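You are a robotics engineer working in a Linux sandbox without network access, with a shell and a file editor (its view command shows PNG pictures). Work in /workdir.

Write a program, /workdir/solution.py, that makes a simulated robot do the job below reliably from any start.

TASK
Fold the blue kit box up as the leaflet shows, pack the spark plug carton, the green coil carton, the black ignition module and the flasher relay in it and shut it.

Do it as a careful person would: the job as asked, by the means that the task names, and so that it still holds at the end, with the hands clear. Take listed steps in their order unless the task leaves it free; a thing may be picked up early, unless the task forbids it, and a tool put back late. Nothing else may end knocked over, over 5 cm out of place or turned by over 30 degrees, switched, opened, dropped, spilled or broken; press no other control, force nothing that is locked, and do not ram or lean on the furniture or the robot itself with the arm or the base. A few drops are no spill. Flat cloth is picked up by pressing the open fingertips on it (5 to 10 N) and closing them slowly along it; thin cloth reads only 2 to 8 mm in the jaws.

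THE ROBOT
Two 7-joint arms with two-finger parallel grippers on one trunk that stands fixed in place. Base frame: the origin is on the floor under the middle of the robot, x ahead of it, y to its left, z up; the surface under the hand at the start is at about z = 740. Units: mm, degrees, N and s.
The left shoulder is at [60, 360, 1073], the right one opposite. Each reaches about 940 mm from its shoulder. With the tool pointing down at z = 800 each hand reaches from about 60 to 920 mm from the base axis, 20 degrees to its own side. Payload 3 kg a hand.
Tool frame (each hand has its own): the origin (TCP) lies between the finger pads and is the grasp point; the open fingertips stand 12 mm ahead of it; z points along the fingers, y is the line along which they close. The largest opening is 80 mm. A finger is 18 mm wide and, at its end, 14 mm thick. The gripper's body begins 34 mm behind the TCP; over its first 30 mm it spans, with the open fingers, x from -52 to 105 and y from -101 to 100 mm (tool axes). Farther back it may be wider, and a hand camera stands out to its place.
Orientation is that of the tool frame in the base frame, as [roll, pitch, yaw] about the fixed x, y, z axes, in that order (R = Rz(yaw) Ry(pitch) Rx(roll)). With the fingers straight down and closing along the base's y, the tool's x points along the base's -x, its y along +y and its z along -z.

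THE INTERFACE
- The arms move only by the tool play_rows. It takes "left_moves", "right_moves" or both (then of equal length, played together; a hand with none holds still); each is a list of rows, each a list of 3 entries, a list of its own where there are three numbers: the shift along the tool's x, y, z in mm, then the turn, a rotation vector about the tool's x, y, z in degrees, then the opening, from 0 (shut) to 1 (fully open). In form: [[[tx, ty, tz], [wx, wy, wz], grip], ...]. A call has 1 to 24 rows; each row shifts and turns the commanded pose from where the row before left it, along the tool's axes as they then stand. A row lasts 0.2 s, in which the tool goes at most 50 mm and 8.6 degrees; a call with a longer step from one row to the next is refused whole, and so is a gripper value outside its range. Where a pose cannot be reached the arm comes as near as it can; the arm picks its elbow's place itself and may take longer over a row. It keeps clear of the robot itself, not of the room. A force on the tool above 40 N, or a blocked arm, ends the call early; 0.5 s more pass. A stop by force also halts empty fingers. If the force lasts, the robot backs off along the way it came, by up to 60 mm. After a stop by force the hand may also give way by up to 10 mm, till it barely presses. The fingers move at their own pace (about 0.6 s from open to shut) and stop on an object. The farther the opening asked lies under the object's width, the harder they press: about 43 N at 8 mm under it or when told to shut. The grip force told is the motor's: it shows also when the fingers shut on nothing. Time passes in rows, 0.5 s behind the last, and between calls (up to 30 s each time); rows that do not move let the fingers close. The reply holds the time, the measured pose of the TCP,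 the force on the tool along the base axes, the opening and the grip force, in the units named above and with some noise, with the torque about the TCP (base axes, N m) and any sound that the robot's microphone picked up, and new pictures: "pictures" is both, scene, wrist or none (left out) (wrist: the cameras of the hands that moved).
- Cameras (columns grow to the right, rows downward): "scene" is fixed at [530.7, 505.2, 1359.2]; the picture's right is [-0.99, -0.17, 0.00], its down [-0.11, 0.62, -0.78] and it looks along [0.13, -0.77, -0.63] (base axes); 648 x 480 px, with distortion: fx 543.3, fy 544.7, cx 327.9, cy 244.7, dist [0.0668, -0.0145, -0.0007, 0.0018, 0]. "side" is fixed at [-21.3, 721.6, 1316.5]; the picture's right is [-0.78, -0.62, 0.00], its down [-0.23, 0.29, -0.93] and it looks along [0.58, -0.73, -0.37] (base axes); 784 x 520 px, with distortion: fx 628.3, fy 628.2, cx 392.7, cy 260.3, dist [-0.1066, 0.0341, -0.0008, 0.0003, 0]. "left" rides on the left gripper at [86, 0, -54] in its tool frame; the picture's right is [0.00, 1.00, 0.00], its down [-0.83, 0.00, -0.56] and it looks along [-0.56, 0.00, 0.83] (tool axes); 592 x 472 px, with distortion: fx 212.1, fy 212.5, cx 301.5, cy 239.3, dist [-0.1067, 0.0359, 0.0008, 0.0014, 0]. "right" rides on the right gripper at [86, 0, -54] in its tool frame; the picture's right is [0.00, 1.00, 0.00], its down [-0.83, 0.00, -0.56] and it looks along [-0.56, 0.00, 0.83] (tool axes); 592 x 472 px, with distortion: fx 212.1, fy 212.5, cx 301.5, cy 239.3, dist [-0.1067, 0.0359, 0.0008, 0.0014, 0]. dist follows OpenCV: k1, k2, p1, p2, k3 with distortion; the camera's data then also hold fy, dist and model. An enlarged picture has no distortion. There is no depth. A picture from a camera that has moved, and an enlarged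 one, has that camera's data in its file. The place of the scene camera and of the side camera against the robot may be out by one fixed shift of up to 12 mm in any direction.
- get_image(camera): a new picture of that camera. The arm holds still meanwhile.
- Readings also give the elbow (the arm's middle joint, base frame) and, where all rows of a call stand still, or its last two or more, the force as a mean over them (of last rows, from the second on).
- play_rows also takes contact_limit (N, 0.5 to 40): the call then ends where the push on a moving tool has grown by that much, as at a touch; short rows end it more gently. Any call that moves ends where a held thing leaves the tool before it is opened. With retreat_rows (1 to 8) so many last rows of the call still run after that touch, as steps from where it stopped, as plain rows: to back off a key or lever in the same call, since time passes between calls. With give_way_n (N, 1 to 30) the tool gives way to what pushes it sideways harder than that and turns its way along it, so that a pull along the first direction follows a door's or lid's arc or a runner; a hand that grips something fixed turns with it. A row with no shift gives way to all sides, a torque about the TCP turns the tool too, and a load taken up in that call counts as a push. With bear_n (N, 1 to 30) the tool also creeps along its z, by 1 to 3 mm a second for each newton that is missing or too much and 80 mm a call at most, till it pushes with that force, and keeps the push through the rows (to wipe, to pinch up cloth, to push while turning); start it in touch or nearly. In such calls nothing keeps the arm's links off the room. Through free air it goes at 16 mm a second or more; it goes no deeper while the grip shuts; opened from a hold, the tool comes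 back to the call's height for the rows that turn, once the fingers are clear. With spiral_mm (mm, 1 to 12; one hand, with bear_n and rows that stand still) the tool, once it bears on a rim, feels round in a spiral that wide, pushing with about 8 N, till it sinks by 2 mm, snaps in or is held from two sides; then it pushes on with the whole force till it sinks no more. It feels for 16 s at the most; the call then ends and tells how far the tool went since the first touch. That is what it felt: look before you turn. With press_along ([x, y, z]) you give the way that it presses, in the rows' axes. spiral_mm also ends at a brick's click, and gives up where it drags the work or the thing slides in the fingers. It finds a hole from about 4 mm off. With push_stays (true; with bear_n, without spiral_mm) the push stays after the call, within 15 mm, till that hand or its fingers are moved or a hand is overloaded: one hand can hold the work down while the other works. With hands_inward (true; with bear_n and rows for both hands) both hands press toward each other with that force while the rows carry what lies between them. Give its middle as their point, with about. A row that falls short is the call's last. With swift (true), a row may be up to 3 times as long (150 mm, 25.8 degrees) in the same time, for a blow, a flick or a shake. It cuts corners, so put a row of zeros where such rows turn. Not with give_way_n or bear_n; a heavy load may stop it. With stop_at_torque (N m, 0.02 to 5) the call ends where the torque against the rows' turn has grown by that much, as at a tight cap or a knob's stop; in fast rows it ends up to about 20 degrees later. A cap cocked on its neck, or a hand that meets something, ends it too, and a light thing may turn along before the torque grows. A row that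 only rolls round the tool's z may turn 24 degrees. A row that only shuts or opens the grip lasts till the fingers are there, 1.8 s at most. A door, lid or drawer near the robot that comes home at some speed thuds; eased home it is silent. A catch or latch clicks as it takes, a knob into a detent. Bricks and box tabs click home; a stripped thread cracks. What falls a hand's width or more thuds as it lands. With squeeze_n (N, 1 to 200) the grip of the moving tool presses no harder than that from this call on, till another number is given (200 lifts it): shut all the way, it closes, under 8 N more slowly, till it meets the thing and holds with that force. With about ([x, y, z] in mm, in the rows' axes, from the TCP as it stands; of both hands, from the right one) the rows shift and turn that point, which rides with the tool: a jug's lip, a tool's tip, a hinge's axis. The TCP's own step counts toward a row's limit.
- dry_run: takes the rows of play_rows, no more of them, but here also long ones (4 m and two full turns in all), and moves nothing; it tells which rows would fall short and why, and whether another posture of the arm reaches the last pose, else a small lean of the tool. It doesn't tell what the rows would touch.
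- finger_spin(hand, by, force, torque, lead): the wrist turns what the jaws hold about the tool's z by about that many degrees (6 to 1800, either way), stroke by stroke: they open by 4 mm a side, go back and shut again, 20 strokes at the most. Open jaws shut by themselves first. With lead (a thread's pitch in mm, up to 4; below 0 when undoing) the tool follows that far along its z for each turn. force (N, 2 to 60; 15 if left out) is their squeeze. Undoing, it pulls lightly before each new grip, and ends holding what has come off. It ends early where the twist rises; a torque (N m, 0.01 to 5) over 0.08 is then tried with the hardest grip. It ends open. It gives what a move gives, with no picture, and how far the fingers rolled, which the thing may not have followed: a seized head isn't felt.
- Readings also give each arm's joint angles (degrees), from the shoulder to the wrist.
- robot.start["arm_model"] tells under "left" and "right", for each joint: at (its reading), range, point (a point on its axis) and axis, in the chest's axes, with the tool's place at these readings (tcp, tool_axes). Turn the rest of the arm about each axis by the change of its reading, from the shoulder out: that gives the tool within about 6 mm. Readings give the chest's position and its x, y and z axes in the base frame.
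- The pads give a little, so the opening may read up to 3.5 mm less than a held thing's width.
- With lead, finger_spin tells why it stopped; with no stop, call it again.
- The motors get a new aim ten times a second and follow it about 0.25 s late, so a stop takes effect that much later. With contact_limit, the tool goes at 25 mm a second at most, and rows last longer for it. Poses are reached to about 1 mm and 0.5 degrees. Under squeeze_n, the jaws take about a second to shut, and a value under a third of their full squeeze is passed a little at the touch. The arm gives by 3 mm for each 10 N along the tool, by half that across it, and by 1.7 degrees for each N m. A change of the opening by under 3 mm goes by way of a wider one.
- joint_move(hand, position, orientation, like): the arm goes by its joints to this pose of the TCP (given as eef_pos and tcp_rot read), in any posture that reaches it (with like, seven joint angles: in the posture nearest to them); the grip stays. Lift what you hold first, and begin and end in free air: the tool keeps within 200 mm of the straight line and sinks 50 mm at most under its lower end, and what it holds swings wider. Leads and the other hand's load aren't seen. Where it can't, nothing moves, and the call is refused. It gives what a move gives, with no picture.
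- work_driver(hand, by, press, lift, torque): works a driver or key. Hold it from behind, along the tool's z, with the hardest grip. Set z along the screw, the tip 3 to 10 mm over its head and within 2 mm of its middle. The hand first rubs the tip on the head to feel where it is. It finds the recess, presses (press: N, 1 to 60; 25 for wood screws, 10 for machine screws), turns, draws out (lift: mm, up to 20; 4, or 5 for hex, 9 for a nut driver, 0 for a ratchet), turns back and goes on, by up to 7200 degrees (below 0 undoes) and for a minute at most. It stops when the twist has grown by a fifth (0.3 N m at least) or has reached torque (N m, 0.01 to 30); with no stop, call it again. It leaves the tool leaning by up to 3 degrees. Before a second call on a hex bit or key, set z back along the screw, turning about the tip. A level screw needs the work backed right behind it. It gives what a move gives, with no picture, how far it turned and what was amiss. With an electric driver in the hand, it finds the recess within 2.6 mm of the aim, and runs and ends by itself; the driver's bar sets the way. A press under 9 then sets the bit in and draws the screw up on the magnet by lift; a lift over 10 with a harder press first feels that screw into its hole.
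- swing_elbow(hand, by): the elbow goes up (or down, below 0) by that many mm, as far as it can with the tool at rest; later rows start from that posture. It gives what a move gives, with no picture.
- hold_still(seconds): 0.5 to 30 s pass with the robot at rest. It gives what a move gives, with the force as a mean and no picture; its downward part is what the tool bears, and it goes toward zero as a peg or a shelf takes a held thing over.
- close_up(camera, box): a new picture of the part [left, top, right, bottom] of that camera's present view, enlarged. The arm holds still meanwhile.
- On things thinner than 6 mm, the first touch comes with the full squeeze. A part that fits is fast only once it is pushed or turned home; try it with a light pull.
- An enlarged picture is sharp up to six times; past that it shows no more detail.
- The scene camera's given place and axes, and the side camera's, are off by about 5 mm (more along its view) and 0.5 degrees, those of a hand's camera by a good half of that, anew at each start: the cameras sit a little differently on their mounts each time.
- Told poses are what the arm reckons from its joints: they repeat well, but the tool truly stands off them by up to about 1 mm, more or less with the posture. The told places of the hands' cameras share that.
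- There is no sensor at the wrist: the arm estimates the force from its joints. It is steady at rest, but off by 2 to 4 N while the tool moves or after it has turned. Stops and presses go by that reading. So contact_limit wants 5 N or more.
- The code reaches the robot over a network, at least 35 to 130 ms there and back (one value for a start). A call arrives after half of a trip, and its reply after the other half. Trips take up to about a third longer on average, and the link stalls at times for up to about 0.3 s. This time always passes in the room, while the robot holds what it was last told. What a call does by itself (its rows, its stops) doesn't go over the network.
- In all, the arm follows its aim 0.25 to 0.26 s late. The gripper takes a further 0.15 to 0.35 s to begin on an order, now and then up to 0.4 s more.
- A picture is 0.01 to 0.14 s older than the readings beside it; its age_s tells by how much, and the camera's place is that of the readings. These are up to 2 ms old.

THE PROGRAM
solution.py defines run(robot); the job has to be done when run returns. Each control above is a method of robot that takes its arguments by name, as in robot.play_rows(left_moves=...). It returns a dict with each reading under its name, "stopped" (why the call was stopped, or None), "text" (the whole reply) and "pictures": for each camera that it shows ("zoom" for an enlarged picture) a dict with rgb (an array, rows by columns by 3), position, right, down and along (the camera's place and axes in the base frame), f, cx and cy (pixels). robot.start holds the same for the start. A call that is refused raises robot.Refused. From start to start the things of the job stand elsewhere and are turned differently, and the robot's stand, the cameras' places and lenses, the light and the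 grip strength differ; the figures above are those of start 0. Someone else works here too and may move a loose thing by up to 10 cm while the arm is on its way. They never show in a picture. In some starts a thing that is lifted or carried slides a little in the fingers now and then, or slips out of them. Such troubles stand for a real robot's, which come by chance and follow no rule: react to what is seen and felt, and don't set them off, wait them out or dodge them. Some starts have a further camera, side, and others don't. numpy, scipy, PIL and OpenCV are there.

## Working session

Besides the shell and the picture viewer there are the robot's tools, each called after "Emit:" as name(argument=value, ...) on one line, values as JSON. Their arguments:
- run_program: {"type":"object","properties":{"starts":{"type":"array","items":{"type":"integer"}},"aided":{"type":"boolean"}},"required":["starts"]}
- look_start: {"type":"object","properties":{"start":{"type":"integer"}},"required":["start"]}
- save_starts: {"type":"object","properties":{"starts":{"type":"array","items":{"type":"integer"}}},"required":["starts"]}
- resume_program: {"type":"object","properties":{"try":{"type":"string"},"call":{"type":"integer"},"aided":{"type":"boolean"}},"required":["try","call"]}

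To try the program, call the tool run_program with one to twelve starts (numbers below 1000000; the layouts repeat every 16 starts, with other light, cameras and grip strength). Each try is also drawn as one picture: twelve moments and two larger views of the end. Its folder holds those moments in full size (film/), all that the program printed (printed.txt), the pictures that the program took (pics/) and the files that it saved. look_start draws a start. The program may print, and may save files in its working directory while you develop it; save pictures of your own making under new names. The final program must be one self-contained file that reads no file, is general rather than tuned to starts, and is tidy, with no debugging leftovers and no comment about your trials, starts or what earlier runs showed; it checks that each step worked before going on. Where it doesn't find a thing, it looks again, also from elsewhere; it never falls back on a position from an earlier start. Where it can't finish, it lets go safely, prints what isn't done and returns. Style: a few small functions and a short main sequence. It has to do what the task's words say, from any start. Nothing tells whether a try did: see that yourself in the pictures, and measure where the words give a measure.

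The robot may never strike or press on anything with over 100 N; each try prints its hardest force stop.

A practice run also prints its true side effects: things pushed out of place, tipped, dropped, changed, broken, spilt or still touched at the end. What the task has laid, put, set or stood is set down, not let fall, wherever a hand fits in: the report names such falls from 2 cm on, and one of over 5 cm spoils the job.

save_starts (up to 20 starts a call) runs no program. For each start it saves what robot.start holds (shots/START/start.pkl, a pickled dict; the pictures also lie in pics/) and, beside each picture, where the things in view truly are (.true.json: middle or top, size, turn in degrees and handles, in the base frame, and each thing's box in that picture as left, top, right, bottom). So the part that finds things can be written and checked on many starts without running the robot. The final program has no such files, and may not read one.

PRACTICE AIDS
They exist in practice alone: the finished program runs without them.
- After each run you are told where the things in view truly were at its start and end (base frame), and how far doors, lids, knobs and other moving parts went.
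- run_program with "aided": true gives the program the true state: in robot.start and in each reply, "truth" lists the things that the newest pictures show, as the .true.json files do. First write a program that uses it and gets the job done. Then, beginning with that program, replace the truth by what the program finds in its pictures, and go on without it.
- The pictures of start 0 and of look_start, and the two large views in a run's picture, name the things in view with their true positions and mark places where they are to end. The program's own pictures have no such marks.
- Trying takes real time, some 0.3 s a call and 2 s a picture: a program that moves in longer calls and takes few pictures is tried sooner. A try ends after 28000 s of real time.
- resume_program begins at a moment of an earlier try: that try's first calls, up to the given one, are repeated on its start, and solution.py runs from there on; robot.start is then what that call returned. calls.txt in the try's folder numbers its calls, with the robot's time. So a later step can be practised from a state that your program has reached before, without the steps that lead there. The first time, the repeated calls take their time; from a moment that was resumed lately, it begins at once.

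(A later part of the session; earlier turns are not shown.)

Emit:
run_program(starts=[0,1,2,5], aided=true)

```text
start 0: the program ran to its end; ended at 624 s after 362 calls; force stops 4, the hardest at 43 N; side effects: none; picture: runs/079_start0/film.png
truly, at the start (base frame, mm): blue kit box middle [702.0, -192.0, 741.0], turned 160.0 degrees; spark plug carton middle [597.0, -518.0, 753.0], turned 42.0 degrees; blue kit box inside top [702.0, -193.0, 742.0], turned 160.0 degrees; green coil carton middle [797.0, -541.0, 762.0], turned -87.0 degrees; black ignition module middle [570.0, 108.0, 751.0], turned 87.0 degrees; flasher relay middle [805.0, 75.0, 760.0], turned -27.0 degrees; blue kit box right lid wing middle [536.0, -346.0, 741.0], turned to 0.0 degrees (shut 90.0, open 0.0); blue kit box lid flap middle [602.0, -465.0, 741.0], turned to -0.0 degrees (shut 90.0, open 0.0); blue kit box lid middle [634.0, -378.0, 741.0], turned to -0.0 degrees (shut 90.0, open 0.0); blue kit box right back ear middle [563.0, -248.0, 741.0], turned to 0.0 degrees (shut 90.0, open 0.0); blue kit box back wall middle [667.0, -287.0, 741.0], turned to -0.0 degrees (shut 90.0, open 0.0); blue kit box left lid wing middle [729.0, -416.0, 741.0], turned to 0.0 degrees (shut 90.0, open 0.0); blue kit box right front ear middle [632.0, -58.0, 741.0], turned to -0.0 degrees (shut 90.0, open 0.0); blue kit box right side middle [597.0, -154.0, 741.0], turned to -0.0 degrees (shut 90.0, open 0.0); blue kit box inner wall middle [756.0, -45.0, 741.0], turned to -0.0 degrees (shut 90.0, open 0.0); blue kit box wall top middle [746.0, -71.0, 741.0], turned to -0.0 degrees (shut 90.0, open 0.0)
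truly, at the end (base frame, mm): blue kit box middle [598.0, -104.0, 741.0], turned 178.0 degrees; spark plug carton middle [589.0, -540.0, 752.0], turned 0.0 degrees; blue kit box inside top [598.0, -105.0, 742.0], turned 178.0 degrees; green coil carton middle [797.0, -541.0, 762.0], turned -87.0 degrees; black ignition module middle [657.0, 131.0, 751.0], turned 89.0 degrees; flasher relay middle [805.0, 75.0, 760.0], turned -27.0 degrees; blue kit box right back ear middle [500.0, -199.0, 767.0], turned to -17.6 degrees (shut 90.0, open 0.0); blue kit box inner wall middle [600.0, -20.0, 792.0], turned to 56.3 degrees (shut 90.0, open 0.0); blue kit box back wall middle [594.0, -204.0, 741.0], turned to 0.0 degrees (shut 90.0, open 0.0); blue kit box wall top middle [601.0, 5.0, 782.0], turned to 57.8 degrees (shut 90.0, open 0.0); blue kit box left front ear middle [656.0, -34.0, 766.0], turned to 91.3 degrees (shut 90.0, open 0.0); blue kit box front wall middle [601.0, -12.0, 761.0], turned to 48.5 degrees (shut 90.0, open 0.0); blue kit box right front ear middle [544.0, -30.0, 767.0], turned to 91.5 degrees (shut 90.0, open 0.0); blue kit box lid middle [591.0, -301.0, 741.0], turned to -0.0 degrees (shut 90.0, open 0.0); blue kit box right lid wing middle [488.0, -301.0, 741.0], turned to 0.6 degrees (shut 90.0, open 0.0); blue kit box right side middle [512.0, -101.0, 767.0], turned to 90.4 degrees (shut 90.0, open 0.0)
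truly, parts that move: blue kit box right lid wing turns from 90 (shut) to 0 (open) degrees: 0 at the start, 0 to 0.6 on the way, 0.6 at the end; blue kit box lid flap turns from 90 (shut) to 0 (open) degrees: -0 at the start, -0.1 to 0.1 on the way, 0.1 at the end; blue kit box lid turns from 90 (shut) to 0 (open) degrees: -0 at the start, -0.1 to 1.2 on the way, -0 at the end; blue kit box right back ear turns from 90 (shut) to 0 (open) degrees: 0 at the start, -37.2 to 0.2 on the way, -17.6 at the end; blue kit box back wall turns from 90 (shut) to 0 (open) degrees: -0 at the start, -1.6 to 0.1 on the way, 0 at the end; blue kit box left lid wing turns from 90 (shut) to 0 (open) degrees: 0 at the start, 0 to 0.3 on the way, 0.2 at the end; blue kit box right front ear turns from 90 (shut) to 0 (open) degrees: -0 at the start, -37.2 to 154.3 on the way, 91.5 at the end; blue kit box right side turns from 90 (shut) to 0 (open) degrees: -0 at the start, -0 to 152 on the way, 90.4 at the end

start 1: the program ran to its end; ended at 1122 s after 682 calls; force stops 1, the hardest at 40 N; side effects: none; picture: runs/079_start1/film.png
truly, at the start (base frame, mm): blue kit box middle [649.0, -156.0, 741.0], turned -179.0 degrees; spark plug carton middle [729.0, -533.0, 752.0], turned 65.0 degrees; blue kit box inside top [649.0, -157.0, 742.0], turned -179.0 degrees; green coil carton middle [733.0, -635.0, 762.0], turned -160.0 degrees; black ignition module middle [587.0, 85.0, 751.0], turned 155.0 degrees; flasher relay middle [665.0, 97.0, 760.0], turned -6.0 degrees; blue kit box inner wall middle [646.0, 1.0, 741.0], turned to -0.0 degrees (shut 90.0, open 0.0); blue kit box wall top middle [646.0, -27.0, 741.0], turned to -0.0 degrees (shut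 90.0, open 0.0); blue kit box front wall middle [647.0, -55.0, 741.0], turned to -0.0 degrees (shut 90.0, open 0.0); blue kit box left front ear middle [759.0, -53.0, 741.0], turned to -0.0 degrees (shut 90.0, open 0.0); blue kit box right front ear middle [535.0, -56.0, 741.0], turned to -0.0 degrees (shut 90.0, open 0.0); blue kit box right lid wing middle [549.0, -359.0, 741.0], turned to 0.0 degrees (shut 90.0, open 0.0); blue kit box left side middle [761.0, -154.0, 741.0], turned to -0.0 degrees (shut 90.0, open 0.0); blue kit box right side middle [536.0, -158.0, 741.0], turned to -0.0 degrees (shut 90.0, open 0.0); blue kit box lid flap middle [653.0, -446.0, 741.0], turned to 0.0 degrees (shut 90.0, open 0.0); blue kit box right back ear middle [539.0, -258.0, 741.0], turned to 0.0 degrees (shut 90.0, open 0.0)
truly, at the end (base frame, mm): blue kit box middle [589.0, -110.0, 741.0], turned 180.0 degrees; spark plug carton middle [583.0, -153.0, 754.0], turned 0.0 degrees; blue kit box inside top [589.0, -111.0, 742.0], turned 180.0 degrees; green coil carton middle [642.0, -104.0, 764.0], turned -90.0 degrees; black ignition module middle [588.0, -91.0, 753.0], turned 89.0 degrees; flasher relay middle [535.0, -91.0, 762.0], turned 58.0 degrees; blue kit box lid flap middle [589.0, -350.0, 871.0], turned to 44.3 degrees (shut 90.0, open 0.0); blue kit box right lid wing middle [507.0, -278.0, 829.0], turned to 91.1 degrees (shut 90.0, open 0.0); blue kit box lid middle [589.0, -287.0, 810.0], turned to -0.5 degrees (shut 90.0, open 0.0); blue kit box left lid wing middle [671.0, -278.0, 829.0], turned to 91.4 degrees (shut 90.0, open 0.0); blue kit box wall top middle [590.0, -37.0, 793.0], turned to 94.2 degrees (shut 90.0, open 0.0); blue kit box back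 wall middle [589.0, -206.0, 756.0], turned to 34.3 degrees (shut 90.0, open 0.0); blue kit box front wall middle [590.0, -35.0, 767.0], turned to 89.5 degrees (shut 90.0, open 0.0); blue kit box inner wall middle [590.0, -40.0, 767.0], turned to 85.0 degrees (shut 90.0, open 0.0); blue kit box right back ear middle [531.0, -181.0, 767.0], turned to 91.2 degrees (shut 90.0, open 0.0); blue kit box right front ear middle [533.0, -37.0, 767.0], turned to 89.6 degrees (shut 90.0, open 0.0)
truly, parts that move: blue kit box inner wall turns from 90 (shut) to 0 (open) degrees: -0 at the start, -0.3 to 101.2 on the way, 85 at the end; blue kit box wall top turns from 90 (shut) to 0 (open) degrees: -0 at the start, -0.5 to 102.7 on the way, 94.2 at the end; blue kit box front wall turns from 90 (shut) to 0 (open) degrees: -0 at the start, -0 to 90.5 on the way, 89.5 at the end; blue kit box left front ear turns from 90 (shut) to 0 (open) degrees: -0 at the start, -48.4 to 153.8 on the way, 89.6 at the end; blue kit box right front ear turns from 90 (shut) to 0 (open) degrees: -0 at the start, -36.5 to 153.8 on the way, 89.6 at the end; blue kit box right lid wing turns from 90 (shut) to 0 (open) degrees: 0 at the start, -1 to 153.1 on the way, 91.1 at the end; blue kit box left side turns from 90 (shut) to 0 (open) degrees: -0 at the start, -0 to 154.5 on the way, 89.9 at the end; blue kit box right side turns from 90 (shut) to 0 (open) degrees: -0 at the start, -0.1 to 151.8 on the way, 89.6 at the end

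start 2: the program ran to its end; ended at 1057 s after 624 calls; force stops 2, the hardest at 40 N; side effects: none; picture: runs/079_start2/film.png
truly, at the start (base frame, mm): blue kit box middle [708.0, -23.0, 741.0], turned -178.0 degrees; spark plug carton middle [529.0, -237.0, 752.0], turned -108.0 degrees; blue kit box inside top [708.0, -24.0, 742.0], turned -178.0 degrees; green coil carton middle [763.0, -467.0, 762.0], turned -178.0 degrees; black ignition module middle [833.0, 170.0, 751.0], turned 53.0 degrees; flasher relay middle [539.0, -114.0, 760.0], turned 10.0 degrees; blue kit box inner wall middle [703.0, 134.0, 741.0], turned to -0.0 degrees (shut 90.0, open 0.0); blue kit box right front ear middle [593.0, 75.0, 741.0], turned to -0.0 degrees (shut 90.0, open 0.0); blue kit box right lid wing middle [612.0, -227.0, 741.0], turned to 0.0 degrees (shut 90.0, open 0.0); blue kit box wall top middle [704.0, 106.0, 741.0], turned to -0.0 degrees (shut 90.0, open 0.0); blue kit box lid flap middle [717.0, -313.0, 741.0], turned to 0.0 degrees (shut 90.0, open 0.0); blue kit box front wall middle [705.0, 78.0, 741.0], turned to -0.0 degrees (shut 90.0, open 0.0); blue kit box lid middle [714.0, -220.0, 741.0], turned to 0.0 degrees (shut 90.0, open 0.0); blue kit box right side middle [596.0, -26.0, 741.0], turned to -0.0 degrees (shut 90.0, open 0.0); blue kit box right back ear middle [599.0, -126.0, 741.0], turned to 0.0 degrees (shut 90.0, open 0.0); blue kit box left front ear middle [816.0, 82.0, 741.0], turned to -0.0 degrees (shut 90.0, open 0.0)
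truly, at the end (base frame, mm): blue kit box middle [595.0, -108.0, 741.0], turned 179.0 degrees; spark plug carton middle [586.0, -154.0, 754.0], turned 179.0 degrees; blue kit box inside top [595.0, -109.0, 742.0], turned 179.0 degrees; green coil carton middle [648.0, -106.0, 764.0], turned 89.0 degrees; black ignition module middle [595.0, -91.0, 753.0], turned -92.0 degrees; flasher relay middle [547.0, -89.0, 762.0], turned 70.0 degrees; blue kit box wall top middle [596.0, -35.0, 793.0], turned to 92.4 degrees (shut 90.0, open 0.0); blue kit box front wall middle [596.0, -33.0, 767.0], turned to 89.5 degrees (shut 90.0, open 0.0); blue kit box back wall middle [594.0, -184.0, 767.0], turned to 87.7 degrees (shut 90.0, open 0.0); blue kit box lid flap middle [596.0, -42.0, 771.0], turned to 87.7 degrees (shut 90.0, open 0.0); blue kit box inner wall middle [596.0, -38.0, 767.0], turned to 86.8 degrees (shut 90.0, open 0.0); blue kit box right front ear middle [539.0, -35.0, 767.0], turned to 89.6 degrees (shut 90.0, open 0.0); blue kit box right back ear middle [536.0, -180.0, 767.0], turned to 89.5 degrees (shut 90.0, open 0.0); blue kit box left front ear middle [653.0, -36.0, 767.0], turned to 89.6 degrees (shut 90.0, open 0.0); blue kit box left back ear middle [653.0, -181.0, 767.0], turned to 89.5 degrees (shut 90.0, open 0.0); blue kit box lid middle [595.0, -114.0, 793.0], turned to 92.1 degrees (shut 90.0, open 0.0)
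truly, parts that move: blue kit box inner wall turns from 90 (shut) to 0 (open) degrees: -0 at the start, -0 to 96.2 on the way, 86.8 at the end; blue kit box right front ear turns from 90 (shut) to 0 (open) degrees: -0 at the start, -39.4 to 154.8 on the way, 89.6 at the end; blue kit box right lid wing turns from 90 (shut) to 0 (open) degrees: 0 at the start, 0 to 152.8 on the way, 90.6 at the end; blue kit box wall top turns from 90 (shut) to 0 (open) degrees: -0 at the start, -0.4 to 102.4 on the way, 92.4 at the end; blue kit box lid flap turns from 90 (shut) to 0 (open) degrees: 0 at the start, 0 to 112.3 on the way, 87.7 at the end; blue kit box front wall turns from 90 (shut) to 0 (open) degrees: -0 at the start, -0 to 90.5 on the way, 89.5 at the end; blue kit box lid turns from 90 (shut) to 0 (open) degrees: 0 at the start, -0.1 to 92.1 on the way, 92.1 at the end; blue kit box right side turns from 90 (shut) to 0 (open) degrees: -0 at the start, -0 to 152.4 on the way, 89.8 at the end

start 5: the program ran to its end; ended at 696 s after 422 calls; force stops 3, the hardest at 47 N; side effects: none; picture: runs/079_start5/film.png
truly, at the start (base frame, mm): blue kit box middle [658.0, -137.0, 741.0], turned 171.0 degrees; spark plug carton middle [604.0, -473.0, 753.0], turned -158.0 degrees; blue kit box inside top [658.0, -138.0, 742.0], turned 171.0 degrees; green coil carton middle [771.0, -486.0, 762.0], turned -46.0 degrees; black ignition module middle [628.0, 179.0, 751.0], turned 121.0 degrees; flasher relay middle [573.0, 81.0, 760.0], turned -32.0 degrees; blue kit box right lid wing middle [525.0, -320.0, 741.0], turned to 0.0 degrees (shut 90.0, open 0.0); blue kit box lid flap middle [613.0, -424.0, 741.0], turned to -0.0 degrees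 (shut 90.0, open 0.0); blue kit box lid middle [627.0, -332.0, 741.0], turned to -0.0 degrees (shut 90.0, open 0.0); blue kit box right front ear middle [563.0, -19.0, 741.0], turned to -0.0 degrees (shut 90.0, open 0.0); blue kit box right back ear middle [532.0, -218.0, 741.0], turned to 0.0 degrees (shut 90.0, open 0.0); blue kit box back wall middle [642.0, -236.0, 741.0], turned to -0.0 degrees (shut 90.0, open 0.0); blue kit box left lid wing middle [728.0, -352.0, 741.0], turned to 0.0 degrees (shut 90.0, open 0.0); blue kit box right side middle [547.0, -119.0, 741.0], turned to -0.0 degrees (shut 90.0, open 0.0); blue kit box inner wall middle [682.0, 18.0, 741.0], turned to -0.0 degrees (shut 90.0, open 0.0); blue kit box wall top middle [678.0, -9.0, 741.0], turned to -0.0 degrees (shut 90.0, open 0.0)
truly, at the end (base frame, mm): blue kit box middle [598.0, -113.0, 741.0], turned 179.0 degrees; spark plug carton middle [600.0, -521.0, 752.0], turned 180.0 degrees; blue kit box inside top [598.0, -114.0, 742.0], turned 179.0 degrees; green coil carton middle [770.0, -527.0, 762.0], turned 180.0 degrees; black ignition module middle [635.0, 189.0, 751.0], turned -180.0 degrees; flasher relay middle [711.0, 120.0, 760.0], turned 1.0 degrees; blue kit box right back ear middle [500.0, -209.0, 767.0], turned to -21.1 degrees (shut 90.0, open 0.0); blue kit box inner wall middle [600.0, -27.0, 794.0], turned to 50.8 degrees (shut 90.0, open 0.0); blue kit box back wall middle [596.0, -213.0, 741.0], turned to 0.0 degrees (shut 90.0, open 0.0); blue kit box wall top middle [600.0, -3.0, 781.0], turned to 57.8 degrees (shut 90.0, open 0.0); blue kit box left front ear middle [656.0, -42.0, 767.0], turned to 90.8 degrees (shut 90.0, open 0.0); blue kit box front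 wall middle [600.0, -20.0, 760.0], turned to 46.8 degrees (shut 90.0, open 0.0); blue kit box right front ear middle [543.0, -40.0, 767.0], turned to 91.7 degrees (shut 90.0, open 0.0); blue kit box lid middle [593.0, -310.0, 741.0], turned to -0.0 degrees (shut 90.0, open 0.0); blue kit box right lid wing middle [491.0, -312.0, 741.0], turned to 0.6 degrees (shut 90.0, open 0.0); blue kit box right side middle [512.0, -111.0, 767.0], turned to 90.2 degrees (shut 90.0, open 0.0)
truly, parts that move: blue kit box right lid wing turns from 90 (shut) to 0 (open) degrees: 0 at the start, 0 to 0.7 on the way, 0.6 at the end; blue kit box lid flap turns from 90 (shut) to 0 (open) degrees: -0 at the start, -0.1 to 0.4 on the way, 0.4 at the end; blue kit box lid turns from 90 (shut) to 0 (open) degrees: -0 at the start, -0.1 to 1.3 on the way, -0 at the end; blue kit box right front ear turns from 90 (shut) to 0 (open) degrees: -0 at the start, -42.7 to 154.4 on the way, 91.7 at the end; blue kit box right back ear turns from 90 (shut) to 0 (open) degrees: 0 at the start, -42.7 to 0.1 on the way, -21.1 at the end; blue kit box back wall turns from 90 (shut) to 0 (open) degrees: -0 at the start, -1.7 to 0.1 on the way, 0 at the end; blue kit box left lid wing turns from 90 (shut) to 0 (open) degrees: 0 at the start, 0 to 0.5 on the way, 0.5 at the end; blue kit box right side turns from 90 (shut) to 0 (open) degrees: -0 at the start, -0 to 153.2 on the way, 90.2 at the end
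```

```bash
cd /workdir && ./lg 230 'drift| parts | box [lr]+ \[|CLOSE #[0-9]+ 1[0-9] '
```

```text
/workdir/runs/079_start0
STEP 0 slide_blank #0 t=0 real 0
  room [ 505. -687.  213.  854. -424.   46.]
  #18 pick spark plug carton right [ 596.5 -514.9  762. ] roll 41 lean -0 w 23.4
  #25 put spark plug carton [ 590. -540.  762.]
  #41 pick ignition module left [570.9 105.5 762. ] roll -94 lean -0 w 37.4
    #45 t=50 stopped in row 2 (left hand): the held thing left  ['stopped in row 2 (left hand): the held thing left the tool; the commanded pose is now the measured one'] l [665.3 130.1 774.9] F[0.5 0.6 0.6] w0.0
  #47 put ignition module [665. 130. 762.]
    CLOSE #63 410 hand/hand door 1
    CLOSE #76 410 hand/hand door 5
STEP 1 calibrate #79 t=100 real 94
  mount left [-0.18, -1.2, -5.5, 0.01, -0.41, 0.25] [ 615.2 -122.6  158.2] [616.0, -122.0, 741.0] 159.0
  mount right [0.01, -0.49, -4.06, -0.11, -0.45, 0.34] [ 614.8 -124.2  158. ] [616.0, -122.0, 741.0] 159.0
STEP 2 fold_sides #120 t=156 real 135
    #138 t=190 None [] r [ 538.8 -148.4  774.6] F[-7.1  1.  12.7] w0.0
    #177 t=269 None [] r [ 653.4 -163.5  776.6] F[-1.7  0.  14.2] w0.0
STEP 3 fold_front_ears #182 t=290 real 266
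STEP 4 fold_front #231 t=388 real 374
    #275 t=471 stopped in row 1 (left hand): the force on the too ['stopped in row 1 (left hand): the force on the tool passed its limit at 40 N (the readings are from after the stop); the commanded pose is now the mea'] l [606.1 
  TROUBLE #275 stopped in row 1 (left hand): the force on the tool passed its limit at 40 N (the readings are from after the stop); the commanded pose is now the mea [('fold_front', 1018), ('grip', 150), ('move', 147), ('play', 18
    #302 t=519 None [] l [607.8 -42.6 804.3] F[-2.5  6.3 12.8] w30.7
    #303 t=521 stopped in row 8 (left hand): the force on the too ['stopped in row 8 (left hand): the force on the tool passed its limit at 43 N (the readings are from after the stop); the commanded pose is now the mea'] l [608.7 
  TROUBLE #303 stopped in row 8 (left hand): the force on the tool passed its limit at 43 N (the readings are from after the stop); the commanded pose is now the mea [('fold_front', 1010), ('roll_front', 989), ('move', 147), ('pla
    #330 t=568 None [] l [608.4 -42.4 804.2] F[-1.6  6.1 12.3] w30.4
    #331 t=570 stopped in row 8 (left hand): the force on the too ['stopped in row 8 (left hand): the force on the tool passed its limit at 43 N (the readings are from after the stop); the commanded pose is now the mea'] l [608.9 
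  TROUBLE #331 stopped in row 8 (left hand): the force on the tool passed its limit at 43 N (the readings are from after the stop); the commanded pose is now the mea [('fold_front', 1010), ('roll_front', 989), ('move', 147), ('pla
    #358 t=617 None [] l [610.5 -40.8 803.9] F[-2.   5.7 12.7] w30.4
    #359 t=619 stopped in row 8 (left hand): the force on the too ['stopped in row 8 (left hand): the force on the tool passed its limit at 40 N (the readings are from after the stop); the commanded pose is now the mea'] l [611.1 
  TROUBLE #359 stopped in row 8 (left hand): the force on the tool passed its limit at 40 N (the readings are from after the stop); the commanded pose is now the mea [('fold_front', 1010), ('roll_front', 989), ('move', 147), ('pla
#361 ^^^^^^^^^^^^^^^^^^^^^
              finger(-41, 40, 1.5), finger(-41, 26, 4))
              ^^^^^^^^^^^^^^^^^^^^^^^^^^^^^^^^^^^^^^^^^
  File "solution.py", line 147, in move
    return play({self: ways}, **options)
  File "solution.py", line 181, in play
    raise (Slip if 'left the tool' in fault else Trouble)(fault)
<run_path>.Trouble: stopped in row 8 (left hand): the force on the tool passed its limit at 40 N (the readings are from after the stop); the commanded pose is now the measured one

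/workdir/runs/079_start1
STEP 0 slide_blank #0 t=0 real 0
  room [ 496. -699.  216.  845. -505.  -17.]
  #17 pick flasher relay left [663.5 103.1 762. ] roll -30 lean -0 w 30.0
  #23 put flasher relay [680. 130. 762.]
  #39 pick spark plug carton right [ 729.6 -535.8  762. ] roll 64 lean 0 w 23.5
  #46 put spark plug carton [ 725. -540.  762.]
  #61 pick ignition module left [587.  91. 762.] roll -22 lean 0 w 37.9
    #64 t=76 stopped in row 2 (left hand): the held thing left  ['stopped in row 2 (left hand): the held thing left the tool; the commanded pose is now the measured one'] l [587.6  91.  818.6] F[ 0.8 -0.3  0.2] w0.0
  #64 put ignition module [770. 130. 762.]
  TROUBLE #64 stopped in row 2 (left hand): the held thing left the tool; the commanded pose is now the measured one [('slide_blank', 810), ('clear_table', 788), ('relocate', 775), ('g', 1233)]
  #80 pick ignition module left [566.1 121.5 762. ] roll -15 lean -0 w 37.7
  #88 put ignition module [770. 180. 762.]
    CLOSE #104 411 hand/hand door 3
    CLOSE #117 409 hand/hand door 5
STEP 1 calibrate #120 t=150 real 136
  mount left [-2.38, 4.03, -1.18, -0.09, -0.35, -0.05] [ 601.5 -115.4  180.2] [601.0, -116.0, 741.0] -180.0
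  mount right [3.53, 0.27, 7.02, -0.08, -0.09, -0.02] [ 601.3 -116.1  179.9] [601.0, -116.0, 741.0] -180.0
STEP 2 fold_sides #161 t=207 real 179
    #201 t=287 None [] r [ 753.4 -171.   755. ] F[14.7 -0.6  0.6] w0.0
    #202 t=291 None [] r [ 734.6 -170.6  794.1] F[12.1 -3.1  5. ] w0.0
STEP 3 fold_front_ears #210 t=319 real 288
STEP 4 fold_front #260 t=423 real 395
    #303 t=505 None ['heard: click, click'] l [617.2 -46.2 759.6] F[-1.6  0.8 10.2] w24.4
STEP 5 fold_back_ears #314 t=521 real 484
STEP 6 fold_wings_and_flap #350 t=603 real 558
    #401 t=701 None [] r [ 729.6 -349.1  755. ] F[13.9  0.9 -0.1] w0.0
STEP 7 fold_back_wall #423 t=756 real 707
STEP 8 pack #448 t=813 real 769
  #468 pick spark plug carton right [ 725.9 -539.   762. ] roll 0 lean -0 w 23.5
  #477 put spark plug carton [ 582.4 -154.7  763.5]
  #493 pick ignition module left [775. 183. 762.] roll 2 lean -0 w 37.7
  #501 put ignition module [587.7 -93.1 763.5]
  #515 pick flasher relay left [683.9 129.5 762. ] roll -34 lean -0 w 30.0
  #522 put flasher relay [536.6 -91.  763.5]
  #536 pick coil carton right [ 733.2 -637.   774. ] roll -70 lean 10 w 44.0
  #542 put coil carton [ 740. -630.  774.]
  #559 pick coil carton right [ 739.6 -631.1  774. ] roll -90 lean -0 w 44.0
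    #561 t=962 stopped in row 12 (right hand): the held thing lef ['heard: thud', 'stopped in row 12 (right hand): the held thing left the tool; the commanded pose is now the measured one'] r [ 740.  -630.4  941.5] F[-2.9 -0.1  0.
  #561 put coil carton [ 642.4 -105.9  775.5]
  TROUBLE #561 stopped in row 12 (right hand): the held thing left the tool; the commanded pose is now the measured one [('pack', 1079), ('relocate', 772), ('g', 1233), ('put', 687)]
  #581 pick coil carton right [ 739.  -642.2  774. ] roll -90 lean 10 w 43.8
  #587 put coil carton [ 740. -630.  774.]
  #603 pick coil carton right [ 739.9 -631.8  797.6] roll -90 lean 0 w 68.7
  TROUBLE #603 the fingers met something beside the coil carton [('pack', 1079), ('relocate', 771), ('g', 1233), ('pick', 653)]
  #623 pick coil carton right [ 796.5 -644.1  774. ] roll -90 lean 10 w 44.0
  #632 put coil carton [ 770. -580.  774.]
    #642 t=1061 stopped (right hand): the force on the tool passed ['stopped (right hand): the force on the tool passed its limit at 40 N (the readings are from after the stop); the commanded pose is now the measured on']
  #649 pick coil carton right [ 768.9 -579.9  774. ] roll 0 lean 0 w 44.0
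  #659 put coil carton [ 642.7 -105.4  775.5]
    CLOSE #661 410 hand/hand door 2
  TROUBLE #668 the ignition module is not in the box [('pack', 1085)]
  TROUBLE #679 cannot get at the ignition module [('pack', 1079), ('relocate', 777), ('pull_out', 758)]
#681 ~~~~~~~^^^^^^^^^^^^^^^^^^^^^^^^^^^^^
  File "solution.py", line 1162, in attempt
    return step(cell)
  File "solution.py", line 1079, in pack
    relocate(cell, cell.loose()[0], packing=True)
    ~~~~~~~~^^^^^^^^^^^^^^^^^^^^^^^^^^^^^^^^^^^^^
  File "solution.py", line 777, in relocate
    pull_out(cell, hand, part)
    ~~~~~~~~^^^^^^^^^^^^^^^^^^
  File "solution.py", line 758, in pull_out
    raise Trouble(f'cannot get at the {part.name}')
<run_path>.Trouble: cannot get at the ignition module

/workdir/runs/079_start2
STEP 0 slide_blank #0 t=0 real 0
  room [ 502. -645.  255.  869. -406.   61.]
  #19 pick coil carton right [ 766.5 -469.4  774. ] roll 2 lean 0 w 43.5
  #28 put coil carton [ 770. -530.  774.]
  #47 pick flasher relay left [ 539.5 -116.   762. ] roll -26 lean 0 w 29.8
  #54 put flasher relay [545. 190. 762.]
  #69 pick spark plug carton right [ 533.1 -234.5  762. ] roll 71 lean -0 w 23.4
  #76 put spark plug carton [ 560. -520.  762.]
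  #93 pick ignition module left [835.5 171.6 762. ] roll 52 lean 20 w 37.4
  #101 put ignition module [785. 200. 762.]
STEP 1 calibrate #118 t=138 real 130
  mount left [-1.19, -1.18, 0.36, -0.09, 0.55, -0.59] [598.  -96.  182.8] [599.0, -94.0, 741.0] -178.0
  mount right [2.1, -2.47, -3.32, -0.05, 0.09, 0.01] [599.7 -94.9 182. ] [599.0, -94.0, 741.0] -178.0
STEP 2 fold_sides #159 t=197 real 173
    #166 t=206 stopped in row 3 (left hand): the force on the too ['stopped in row 3 (left hand): the force on the tool passed its limit at 40 N (the readings are from after the stop); the commanded pose is now the mea'] l [596.1 
  TROUBLE #166 stopped in row 3 (left hand): the force on the tool passed its limit at 40 N (the readings are from after the stop); the commanded pose is now the mea [('fold_sides', 965), ('fold_side', 959), ('hold', 865), ('press
    #188 t=243 None [] r [ 539.2 -147.9  775. ] F[-4.8 -3.1 11.8] w0.0
    CLOSE #210 361 hand/hand door 13
    #219 t=302 stopped in row 2 (left hand): the force on the too ['stopped in row 2 (left hand): the force on the tool passed its limit at 40 N (the readings are from after the stop); the commanded pose is now the mea'] l [593.7 
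  TROUBLE #219 stopped in row 2 (left hand): the force on the tool passed its limit at 40 N (the readings are from after the stop); the commanded pose is now the mea [('fold_sides', 968), ('fold_side', 959), ('hold', 865), ('press
STEP 3 fold_front_ears #249 t=364 real 331
STEP 4 fold_front #299 t=462 real 433
    #336 t=530 stopped in row 5 (left hand): the held thing left  ['stopped in row 5 (left hand): the held thing left the tool; the commanded pose is now the measured one'] l [598.3 -36.1 778.9] F[-0.8 -2.7  1.7] w7.0
    #343 t=540 None ['heard: click, click'] l [600.4 -35.5 760.2] F[-3.2  0.3  9. ] w24.0
STEP 5 fold_back_ears #354 t=556 real 517
STEP 6 fold_wings_and_flap #390 t=631 real 589
    CLOSE #439 9 knob/plate door 190
STEP 7 fold_back_wall #447 t=751 real 714
STEP 8 pack #472 t=806 real 776
  #490 pick spark plug carton right [ 558. -521.  762.] roll 0 lean 0 w 23.4
  #499 put spark plug carton [ 586.7 -155.   763.5]
  #515 pick ignition module left [783.5 199.4 762. ] roll 1 lean -0 w 37.4
  #524 put ignition module [592.7 -93.  763.5]
  #539 pick flasher relay left [542.  190.5 762. ] roll -35 lean -0 w 29.8
  #546 put flasher relay [542.2 -91.9 763.5]
  #561 pick coil carton right [ 770.5 -527.1  774. ] roll 0 lean -0 w 43.5
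  #570 put coil carton [ 647.4 -105.6  775.5]
STEP 9 shut_lid #579 t=958 real 917
END #618 t=1045 real 1023
/workdir/runs/079_start5
STEP 0 slide_blank #0 t=0 real 0
  room [ 505. -639.  264.  854. -421.   46.]
  #20 pick coil carton right [ 773.  -483.1  774. ] roll 45 lean 0 w 44.2
  #28 put coil carton [ 770. -530.  774.]
  #47 pick flasher relay left [573.4  82.1 762. ] roll -32 lean 0 w 30.1
  #53 put flasher relay [710. 120. 762.]
  #68 pick spark plug carton right [ 609.  -471.5  762. ] roll 21 lean 0 w 23.7
  #74 put spark plug carton [ 605. -520.  762.]
  #89 pick ignition module left [628.5 179.  762. ] roll -60 lean -0 w 37.8
  #97 put ignition module [635. 190. 762.]
    CLOSE #111 409 hand/hand door -2
STEP 1 calibrate #114 t=132 real 122
  mount left [0.17, -1.09, -0.4, -0.05, -0.08, -0.1] [ 611.7 -119.5  170. ] [612.0, -120.0, 741.0] 170.0
  mount right [0.48, -2.39, -4.2, 0.06, -0.32, 0.15] [ 612.  -121.1  170. ] [612.0, -120.0, 741.0] 170.0
STEP 2 fold_sides #155 t=190 real 161
    #173 t=223 None [] r [ 544.  -161.2  774.9] F[-8.9 -1.2 12.4] w0.0
    #212 t=305 None [] r [ 655.8 -162.   776.6] F[-1.3 -1.4 14.8] w0.0
STEP 3 fold_front_ears #217 t=325 real 292
STEP 4 fold_front #265 t=422 real 396
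  TROUBLE #318 the tabs have not clicked into their slots [('fold_front', 1022)]
    #362 t=592 stopped in row 9 (left hand): the force on the too ['stopped in row 9 (left hand): the force on the tool passed its limit at 47 N (the readings are from after the stop); the commanded pose is now the mea'] l [604.4 
  TROUBLE #362 stopped in row 9 (left hand): the force on the tool passed its limit at 47 N (the readings are from after the stop); the commanded pose is now the mea [('fold_front', 1010), ('roll_front', 989), ('move', 147), ('pla
    #391 t=642 stopped in row 9 (left hand): the force on the too ['stopped in row 9 (left hand): the force on the tool passed its limit at 42 N (the readings are from after the stop); the commanded pose is now the mea'] l [607.1 
  TROUBLE #391 stopped in row 9 (left hand): the force on the tool passed its limit at 42 N (the readings are from after the stop); the commanded pose is now the mea [('fold_front', 1010), ('roll_front', 989), ('move', 147), ('pla
    #419 t=692 stopped in row 9 (left hand): the force on the too ['stopped in row 9 (left hand): the force on the tool passed its limit at 47 N (the readings are from after the stop); the commanded pose is now the mea'] l [609.2 
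  TROUBLE #419 stopped in row 9 (left hand): the force on the tool passed its limit at 47 N (the readings are from after the stop); the commanded pose is now the mea [('fold_front', 1010), ('roll_front', 989), ('move', 147), ('pla
#421 ^^^^^^^^^^^^^^^^^^^^^
              finger(-41, 40, 1.5), finger(-41, 26, 4))
              ^^^^^^^^^^^^^^^^^^^^^^^^^^^^^^^^^^^^^^^^^
  File "solution.py", line 147, in move
    return play({self: ways}, **options)
  File "solution.py", line 181, in play
    raise (Slip if 'left the tool' in fault else Trouble)(fault)
<run_path>.Trouble: stopped in row 9 (left hand): the force on the tool passed its limit at 47 N (the readings are from after the stop); the commanded pose is now the measured one
```

```bash
cd /workdir && ls && wc -l src/*.py && cat src/a_core.py
```

```text
cam.py
ed.py
fake.py
ik.py
lg
lp
mk
mont.py
mx
off.py
old
pics
runs
shots
solution.py
src
start0
t1.py
t2.py
t3.py
t4.py
t5.py
t6.py
tr.py
x1.py
xlib.py
  185 src/a_core.py
   20 src/arms.py
  118 src/b_model.py
  214 src/c_see.py
  336 src/d_handle.py
   87 src/dev.py
   15 src/dev0.py
  279 src/e_fold.py
   46 src/f_main.py
 1300 total
"""Fold the kit box from its flat blank, pack the four parts in it and shut it.

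Units are mm, degrees and N. The box frame has its origin on the table under the middle of
the floor panel, +y toward the lid and +x toward the side that faces the robot at work.
"""
from collections import namedtuple
from contextlib import suppress
from itertools import product

import cv2
import numpy as np
from scipy.ndimage import label, map_coordinates
from scipy.optimize import least_squares
from scipy.spatial.distance import cdist
from scipy.spatial.transform import Rotation

X, Y, Z = np.eye(3)
TABLE = 740.0
CARD = 1.5
TIP = 12.5  # from the TCP to the fingers' ends
JAW = 80.0
WORK_AREA = (670, -200)  # about the middle of the table
WORK_POSE = (590, -110, 180)  # where the box suits both arms
LOOKOUTS = [((583, 200), (583, -420)), ((673, 200), (673, -450)), ((620, -20), (560, -480))]  # left and right hand
MIDDLE = (0, 60, 0)  # the blank's centre of mass
DRAG_GAIN = 1.3  # card lags behind the fingers that slide it

Way = namedtuple('Way', 'place axes gap step', defaults=(None, None, None, 40))


class Trouble(Exception):
    """A move or a step did not go as planned."""


class Slip(Trouble):
    """What a hand held has left it."""


def turn(axis, degrees):
    return Rotation.from_rotvec(np.multiply(axis, degrees), degrees=True).as_matrix()


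def polar(radius, degrees):
    return radius * np.array([np.cos(np.radians(degrees)), np.sin(np.radians(degrees))])


def wrap(degrees, period=360):
    return (degrees + period / 2) % period - period / 2


def tool(camera_side, lean=0):
    """Axes of a hand that points down, its top leaning toward its camera's side."""
    upright = np.c_[camera_side, np.cross(-Z, camera_side), -Z]
    return turn(np.cross(Z, camera_side), lean) @ upright


# ---------------------------------------------------------------- moving

class Hand:
    """One arm: its commanded pose, its last readings and its camera's correction."""

    def __init__(self, robot, name):
        self.robot, self.name, self.side = robot, name, 1 if name == 'left' else -1
        self.reply, self.clicks, self.laden = robot.start, 0, False
        self.gap = float(np.clip(self.read('width'), 0, JAW))
        self.place, self.axes = self.measured()
        self.mount, self.gains = np.zeros(6), np.ones(3, np.float32)

    def read(self, key):
        return np.array(self.reply[f'{self.name}_{key}'], float)

    def measured(self):
        return self.read('eef_pos'), Rotation.from_euler('xyz', self.read('tcp_rot'), degrees=True).as_matrix()

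    def undrift(self):
        """Bring the commanded pose of a hand in free air back to the measured one."""
        place, axes = self.measured()
        twist = Rotation.from_matrix(axes.T @ self.axes).as_rotvec(degrees=True)
        self.place = place + np.clip(self.place - place, -0.8, 0.8)
        self.axes = axes @ turn(np.clip(twist, -0.4, 0.4), 1)

    def rows(self, ways, swing):
        """The rows that lead through the waypoints, each with the pose it ends at."""
        place, axes, gap, rows = self.place, self.axes, self.gap, []
        for way in ways:
            shift = np.zeros(3) if way.place is None else way.place - place
            twist = np.zeros(3) if way.axes is None else Rotation.from_matrix(axes.T @ way.axes).as_rotvec(degrees=True)
            gap = gap if way.gap is None else way.gap
            count = int(max(np.linalg.norm(shift) / way.step, np.linalg.norm(twist) / swing)) + 1
            for _ in range(count):
                row = [(axes.T @ shift / count).tolist(), (twist / count).tolist(), float(gap / JAW)]
                place, axes = place + shift / count, axes @ turn(twist, 1 / count)
                rows.append((row, (place, axes, gap)))
        return rows

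    def roll(self, axes):
        """The hand's turn about the vertical, counted within the range of its wrist."""
        return wrap(np.degrees(np.arctan2(-axes[1, 0], -axes[0, 0])) + 75 * self.side) - 75 * self.side

    def strain(self, axes):
        """How far these axes turn the wrist from its easiest posture."""
        return abs(self.roll(axes) + 30 * self.side)

    def route(self, way, height):
        """Waypoints that lead up to that height over the table, and across to above the given one."""
        start, above = (np.r_[place[:2], max(place[2], TABLE + height)] for place in (self.place, way.place))
        rolls = self.roll(self.axes), self.roll(way.axes)
        halfway = [Way((start + above) / 2, turn(Z, np.diff(rolls)[0] / 2) @ self.axes)] if np.ptp(rolls) > 150 else []
        return [Way(start), *halfway, Way(above, way.axes, way.gap)]

    def reaches(self, way):
        shoulder = np.array([60, 360 * self.side, 1073])
        if np.linalg.norm(way.place - 300 * way.axes[:, 2] - shoulder) > 775:
            return False
        rows = self.rows([step._replace(step=4000) for step in (*self.route(way, 110), way)], swing=360)
        return 'fall short' not in self.robot.dry_run(**{f'{self.name}_moves': [row for row, _ in rows]})['text']

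    def travel(self, way, height=110):
        self.move(*self.route(way, height), roaming=True)

    def posture(self, angles):
        """The tool's pose at these joint angles, followed by how far the elbow lies left of the shoulder-wrist line."""
        model, axes, origin, joints = self.robot.start['arm_model'][self.name], np.eye(3), np.zeros(3), []
        for angle, zero, point, axis in zip(angles, model['at'], model['point'], model['axis']):
            joints.append(axes @ point + origin)
            axes = axes @ turn(axis, angle - zero)
            origin = joints[-1] - axes @ point
        leftward = np.cross(Z, joints[6] - joints[0])
        return np.r_[joints[6], 300 * axes.ravel(), (joints[3] - joints[0]) @ leftward / np.linalg.norm(leftward)]

    def mind_elbow(self):
        """The elbow wanders as the hand turns; swing it to the left, off the wall and off the other forearm."""
        angles = self.read('joint angles')
        *pose, tilt = self.posture(angles)
        wanted = 150 if self.name == 'left' else np.interp(self.place[1], (-550, -280), (180, 75))
        if abs(tilt - wanted) > 35 or angles[1] < 0:
            for goal in np.linspace(tilt, wanted, 6):
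                angles = least_squares(lambda trial: self.posture(trial) - [*pose, goal], angles, method='lm').x
            flip = 180 * (angles[1] < 0)  # the shoulder has two ways to point the upper arm
            like = [wrap(angles[0] + flip), abs(angles[1]), wrap(angles[2] + flip), *angles[3:]]
            orientation = Rotation.from_matrix(self.axes).as_euler('xyz', degrees=True)
            with suppress(self.robot.Refused):
                self.reply = self.robot.joint_move(hand=self.name, position=self.place.tolist(),
                                                   orientation=orientation.tolist(), like=[*map(float, like)])

    def move(self, *ways, **options):
        return play({self: ways}, **options)

    def grip(self, gap, squeeze=200):
        self.move(Way(gap=gap), squeeze_n=squeeze)

    def rise(self, height):
        if self.place[2] < TABLE + height:
            self.move(Way(np.r_[self.place[:2], TABLE + height]))
            self.undrift()

    def press(self, force):
        """Bear straight down, and keep bearing until this hand moves again."""
        self.move(*[Way()] * 4, bear_n=force, push_stays=True, press_along=(self.axes.T @ -Z).tolist())


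def play(plans, swing=8, roaming=False, **options):
    """Lead each hand through its waypoints, both at once. True if a feeling move touched."""
    rows = {hand: hand.rows(ways, swing) for hand, ways in plans.items()}
    count, batch = max(map(len, rows.values())), 6 if roaming else 24
    for own in rows.values():
        own += [([[0, 0, 0], [0, 0, 0], own[-1][0][2]], own[-1][1])] * (count - len(own))
    for first in range(0, count, batch):
        parts = {hand: own[first:first + batch] for hand, own in rows.items()}
        moves = {f'{hand.name}_moves': [row for row, _ in part] for hand, part in parts.items()}
        reply = next(iter(plans)).robot.play_rows(**moves, **options)
        fault = reply['stopped'] or ('out of reach' in reply['text'] and 'out of reach')
        for hand, part in parts.items():
            hand.reply, hand.clicks = reply, hand.clicks + reply['text'].count('click')
            hand.place, hand.axes, hand.gap = part[-1][1]
            if fault or 'bear_n' in options:
                hand.place, hand.axes = hand.measured()
        if fault:
            if reply['stopped'] and 'contact_limit' in options:
                return True
            raise (Slip if 'left the tool' in fault else Trouble)(fault)
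        for hand in plans if roaming else ():
            hand.mind_elbow()
            hand.undrift()
    return False
```

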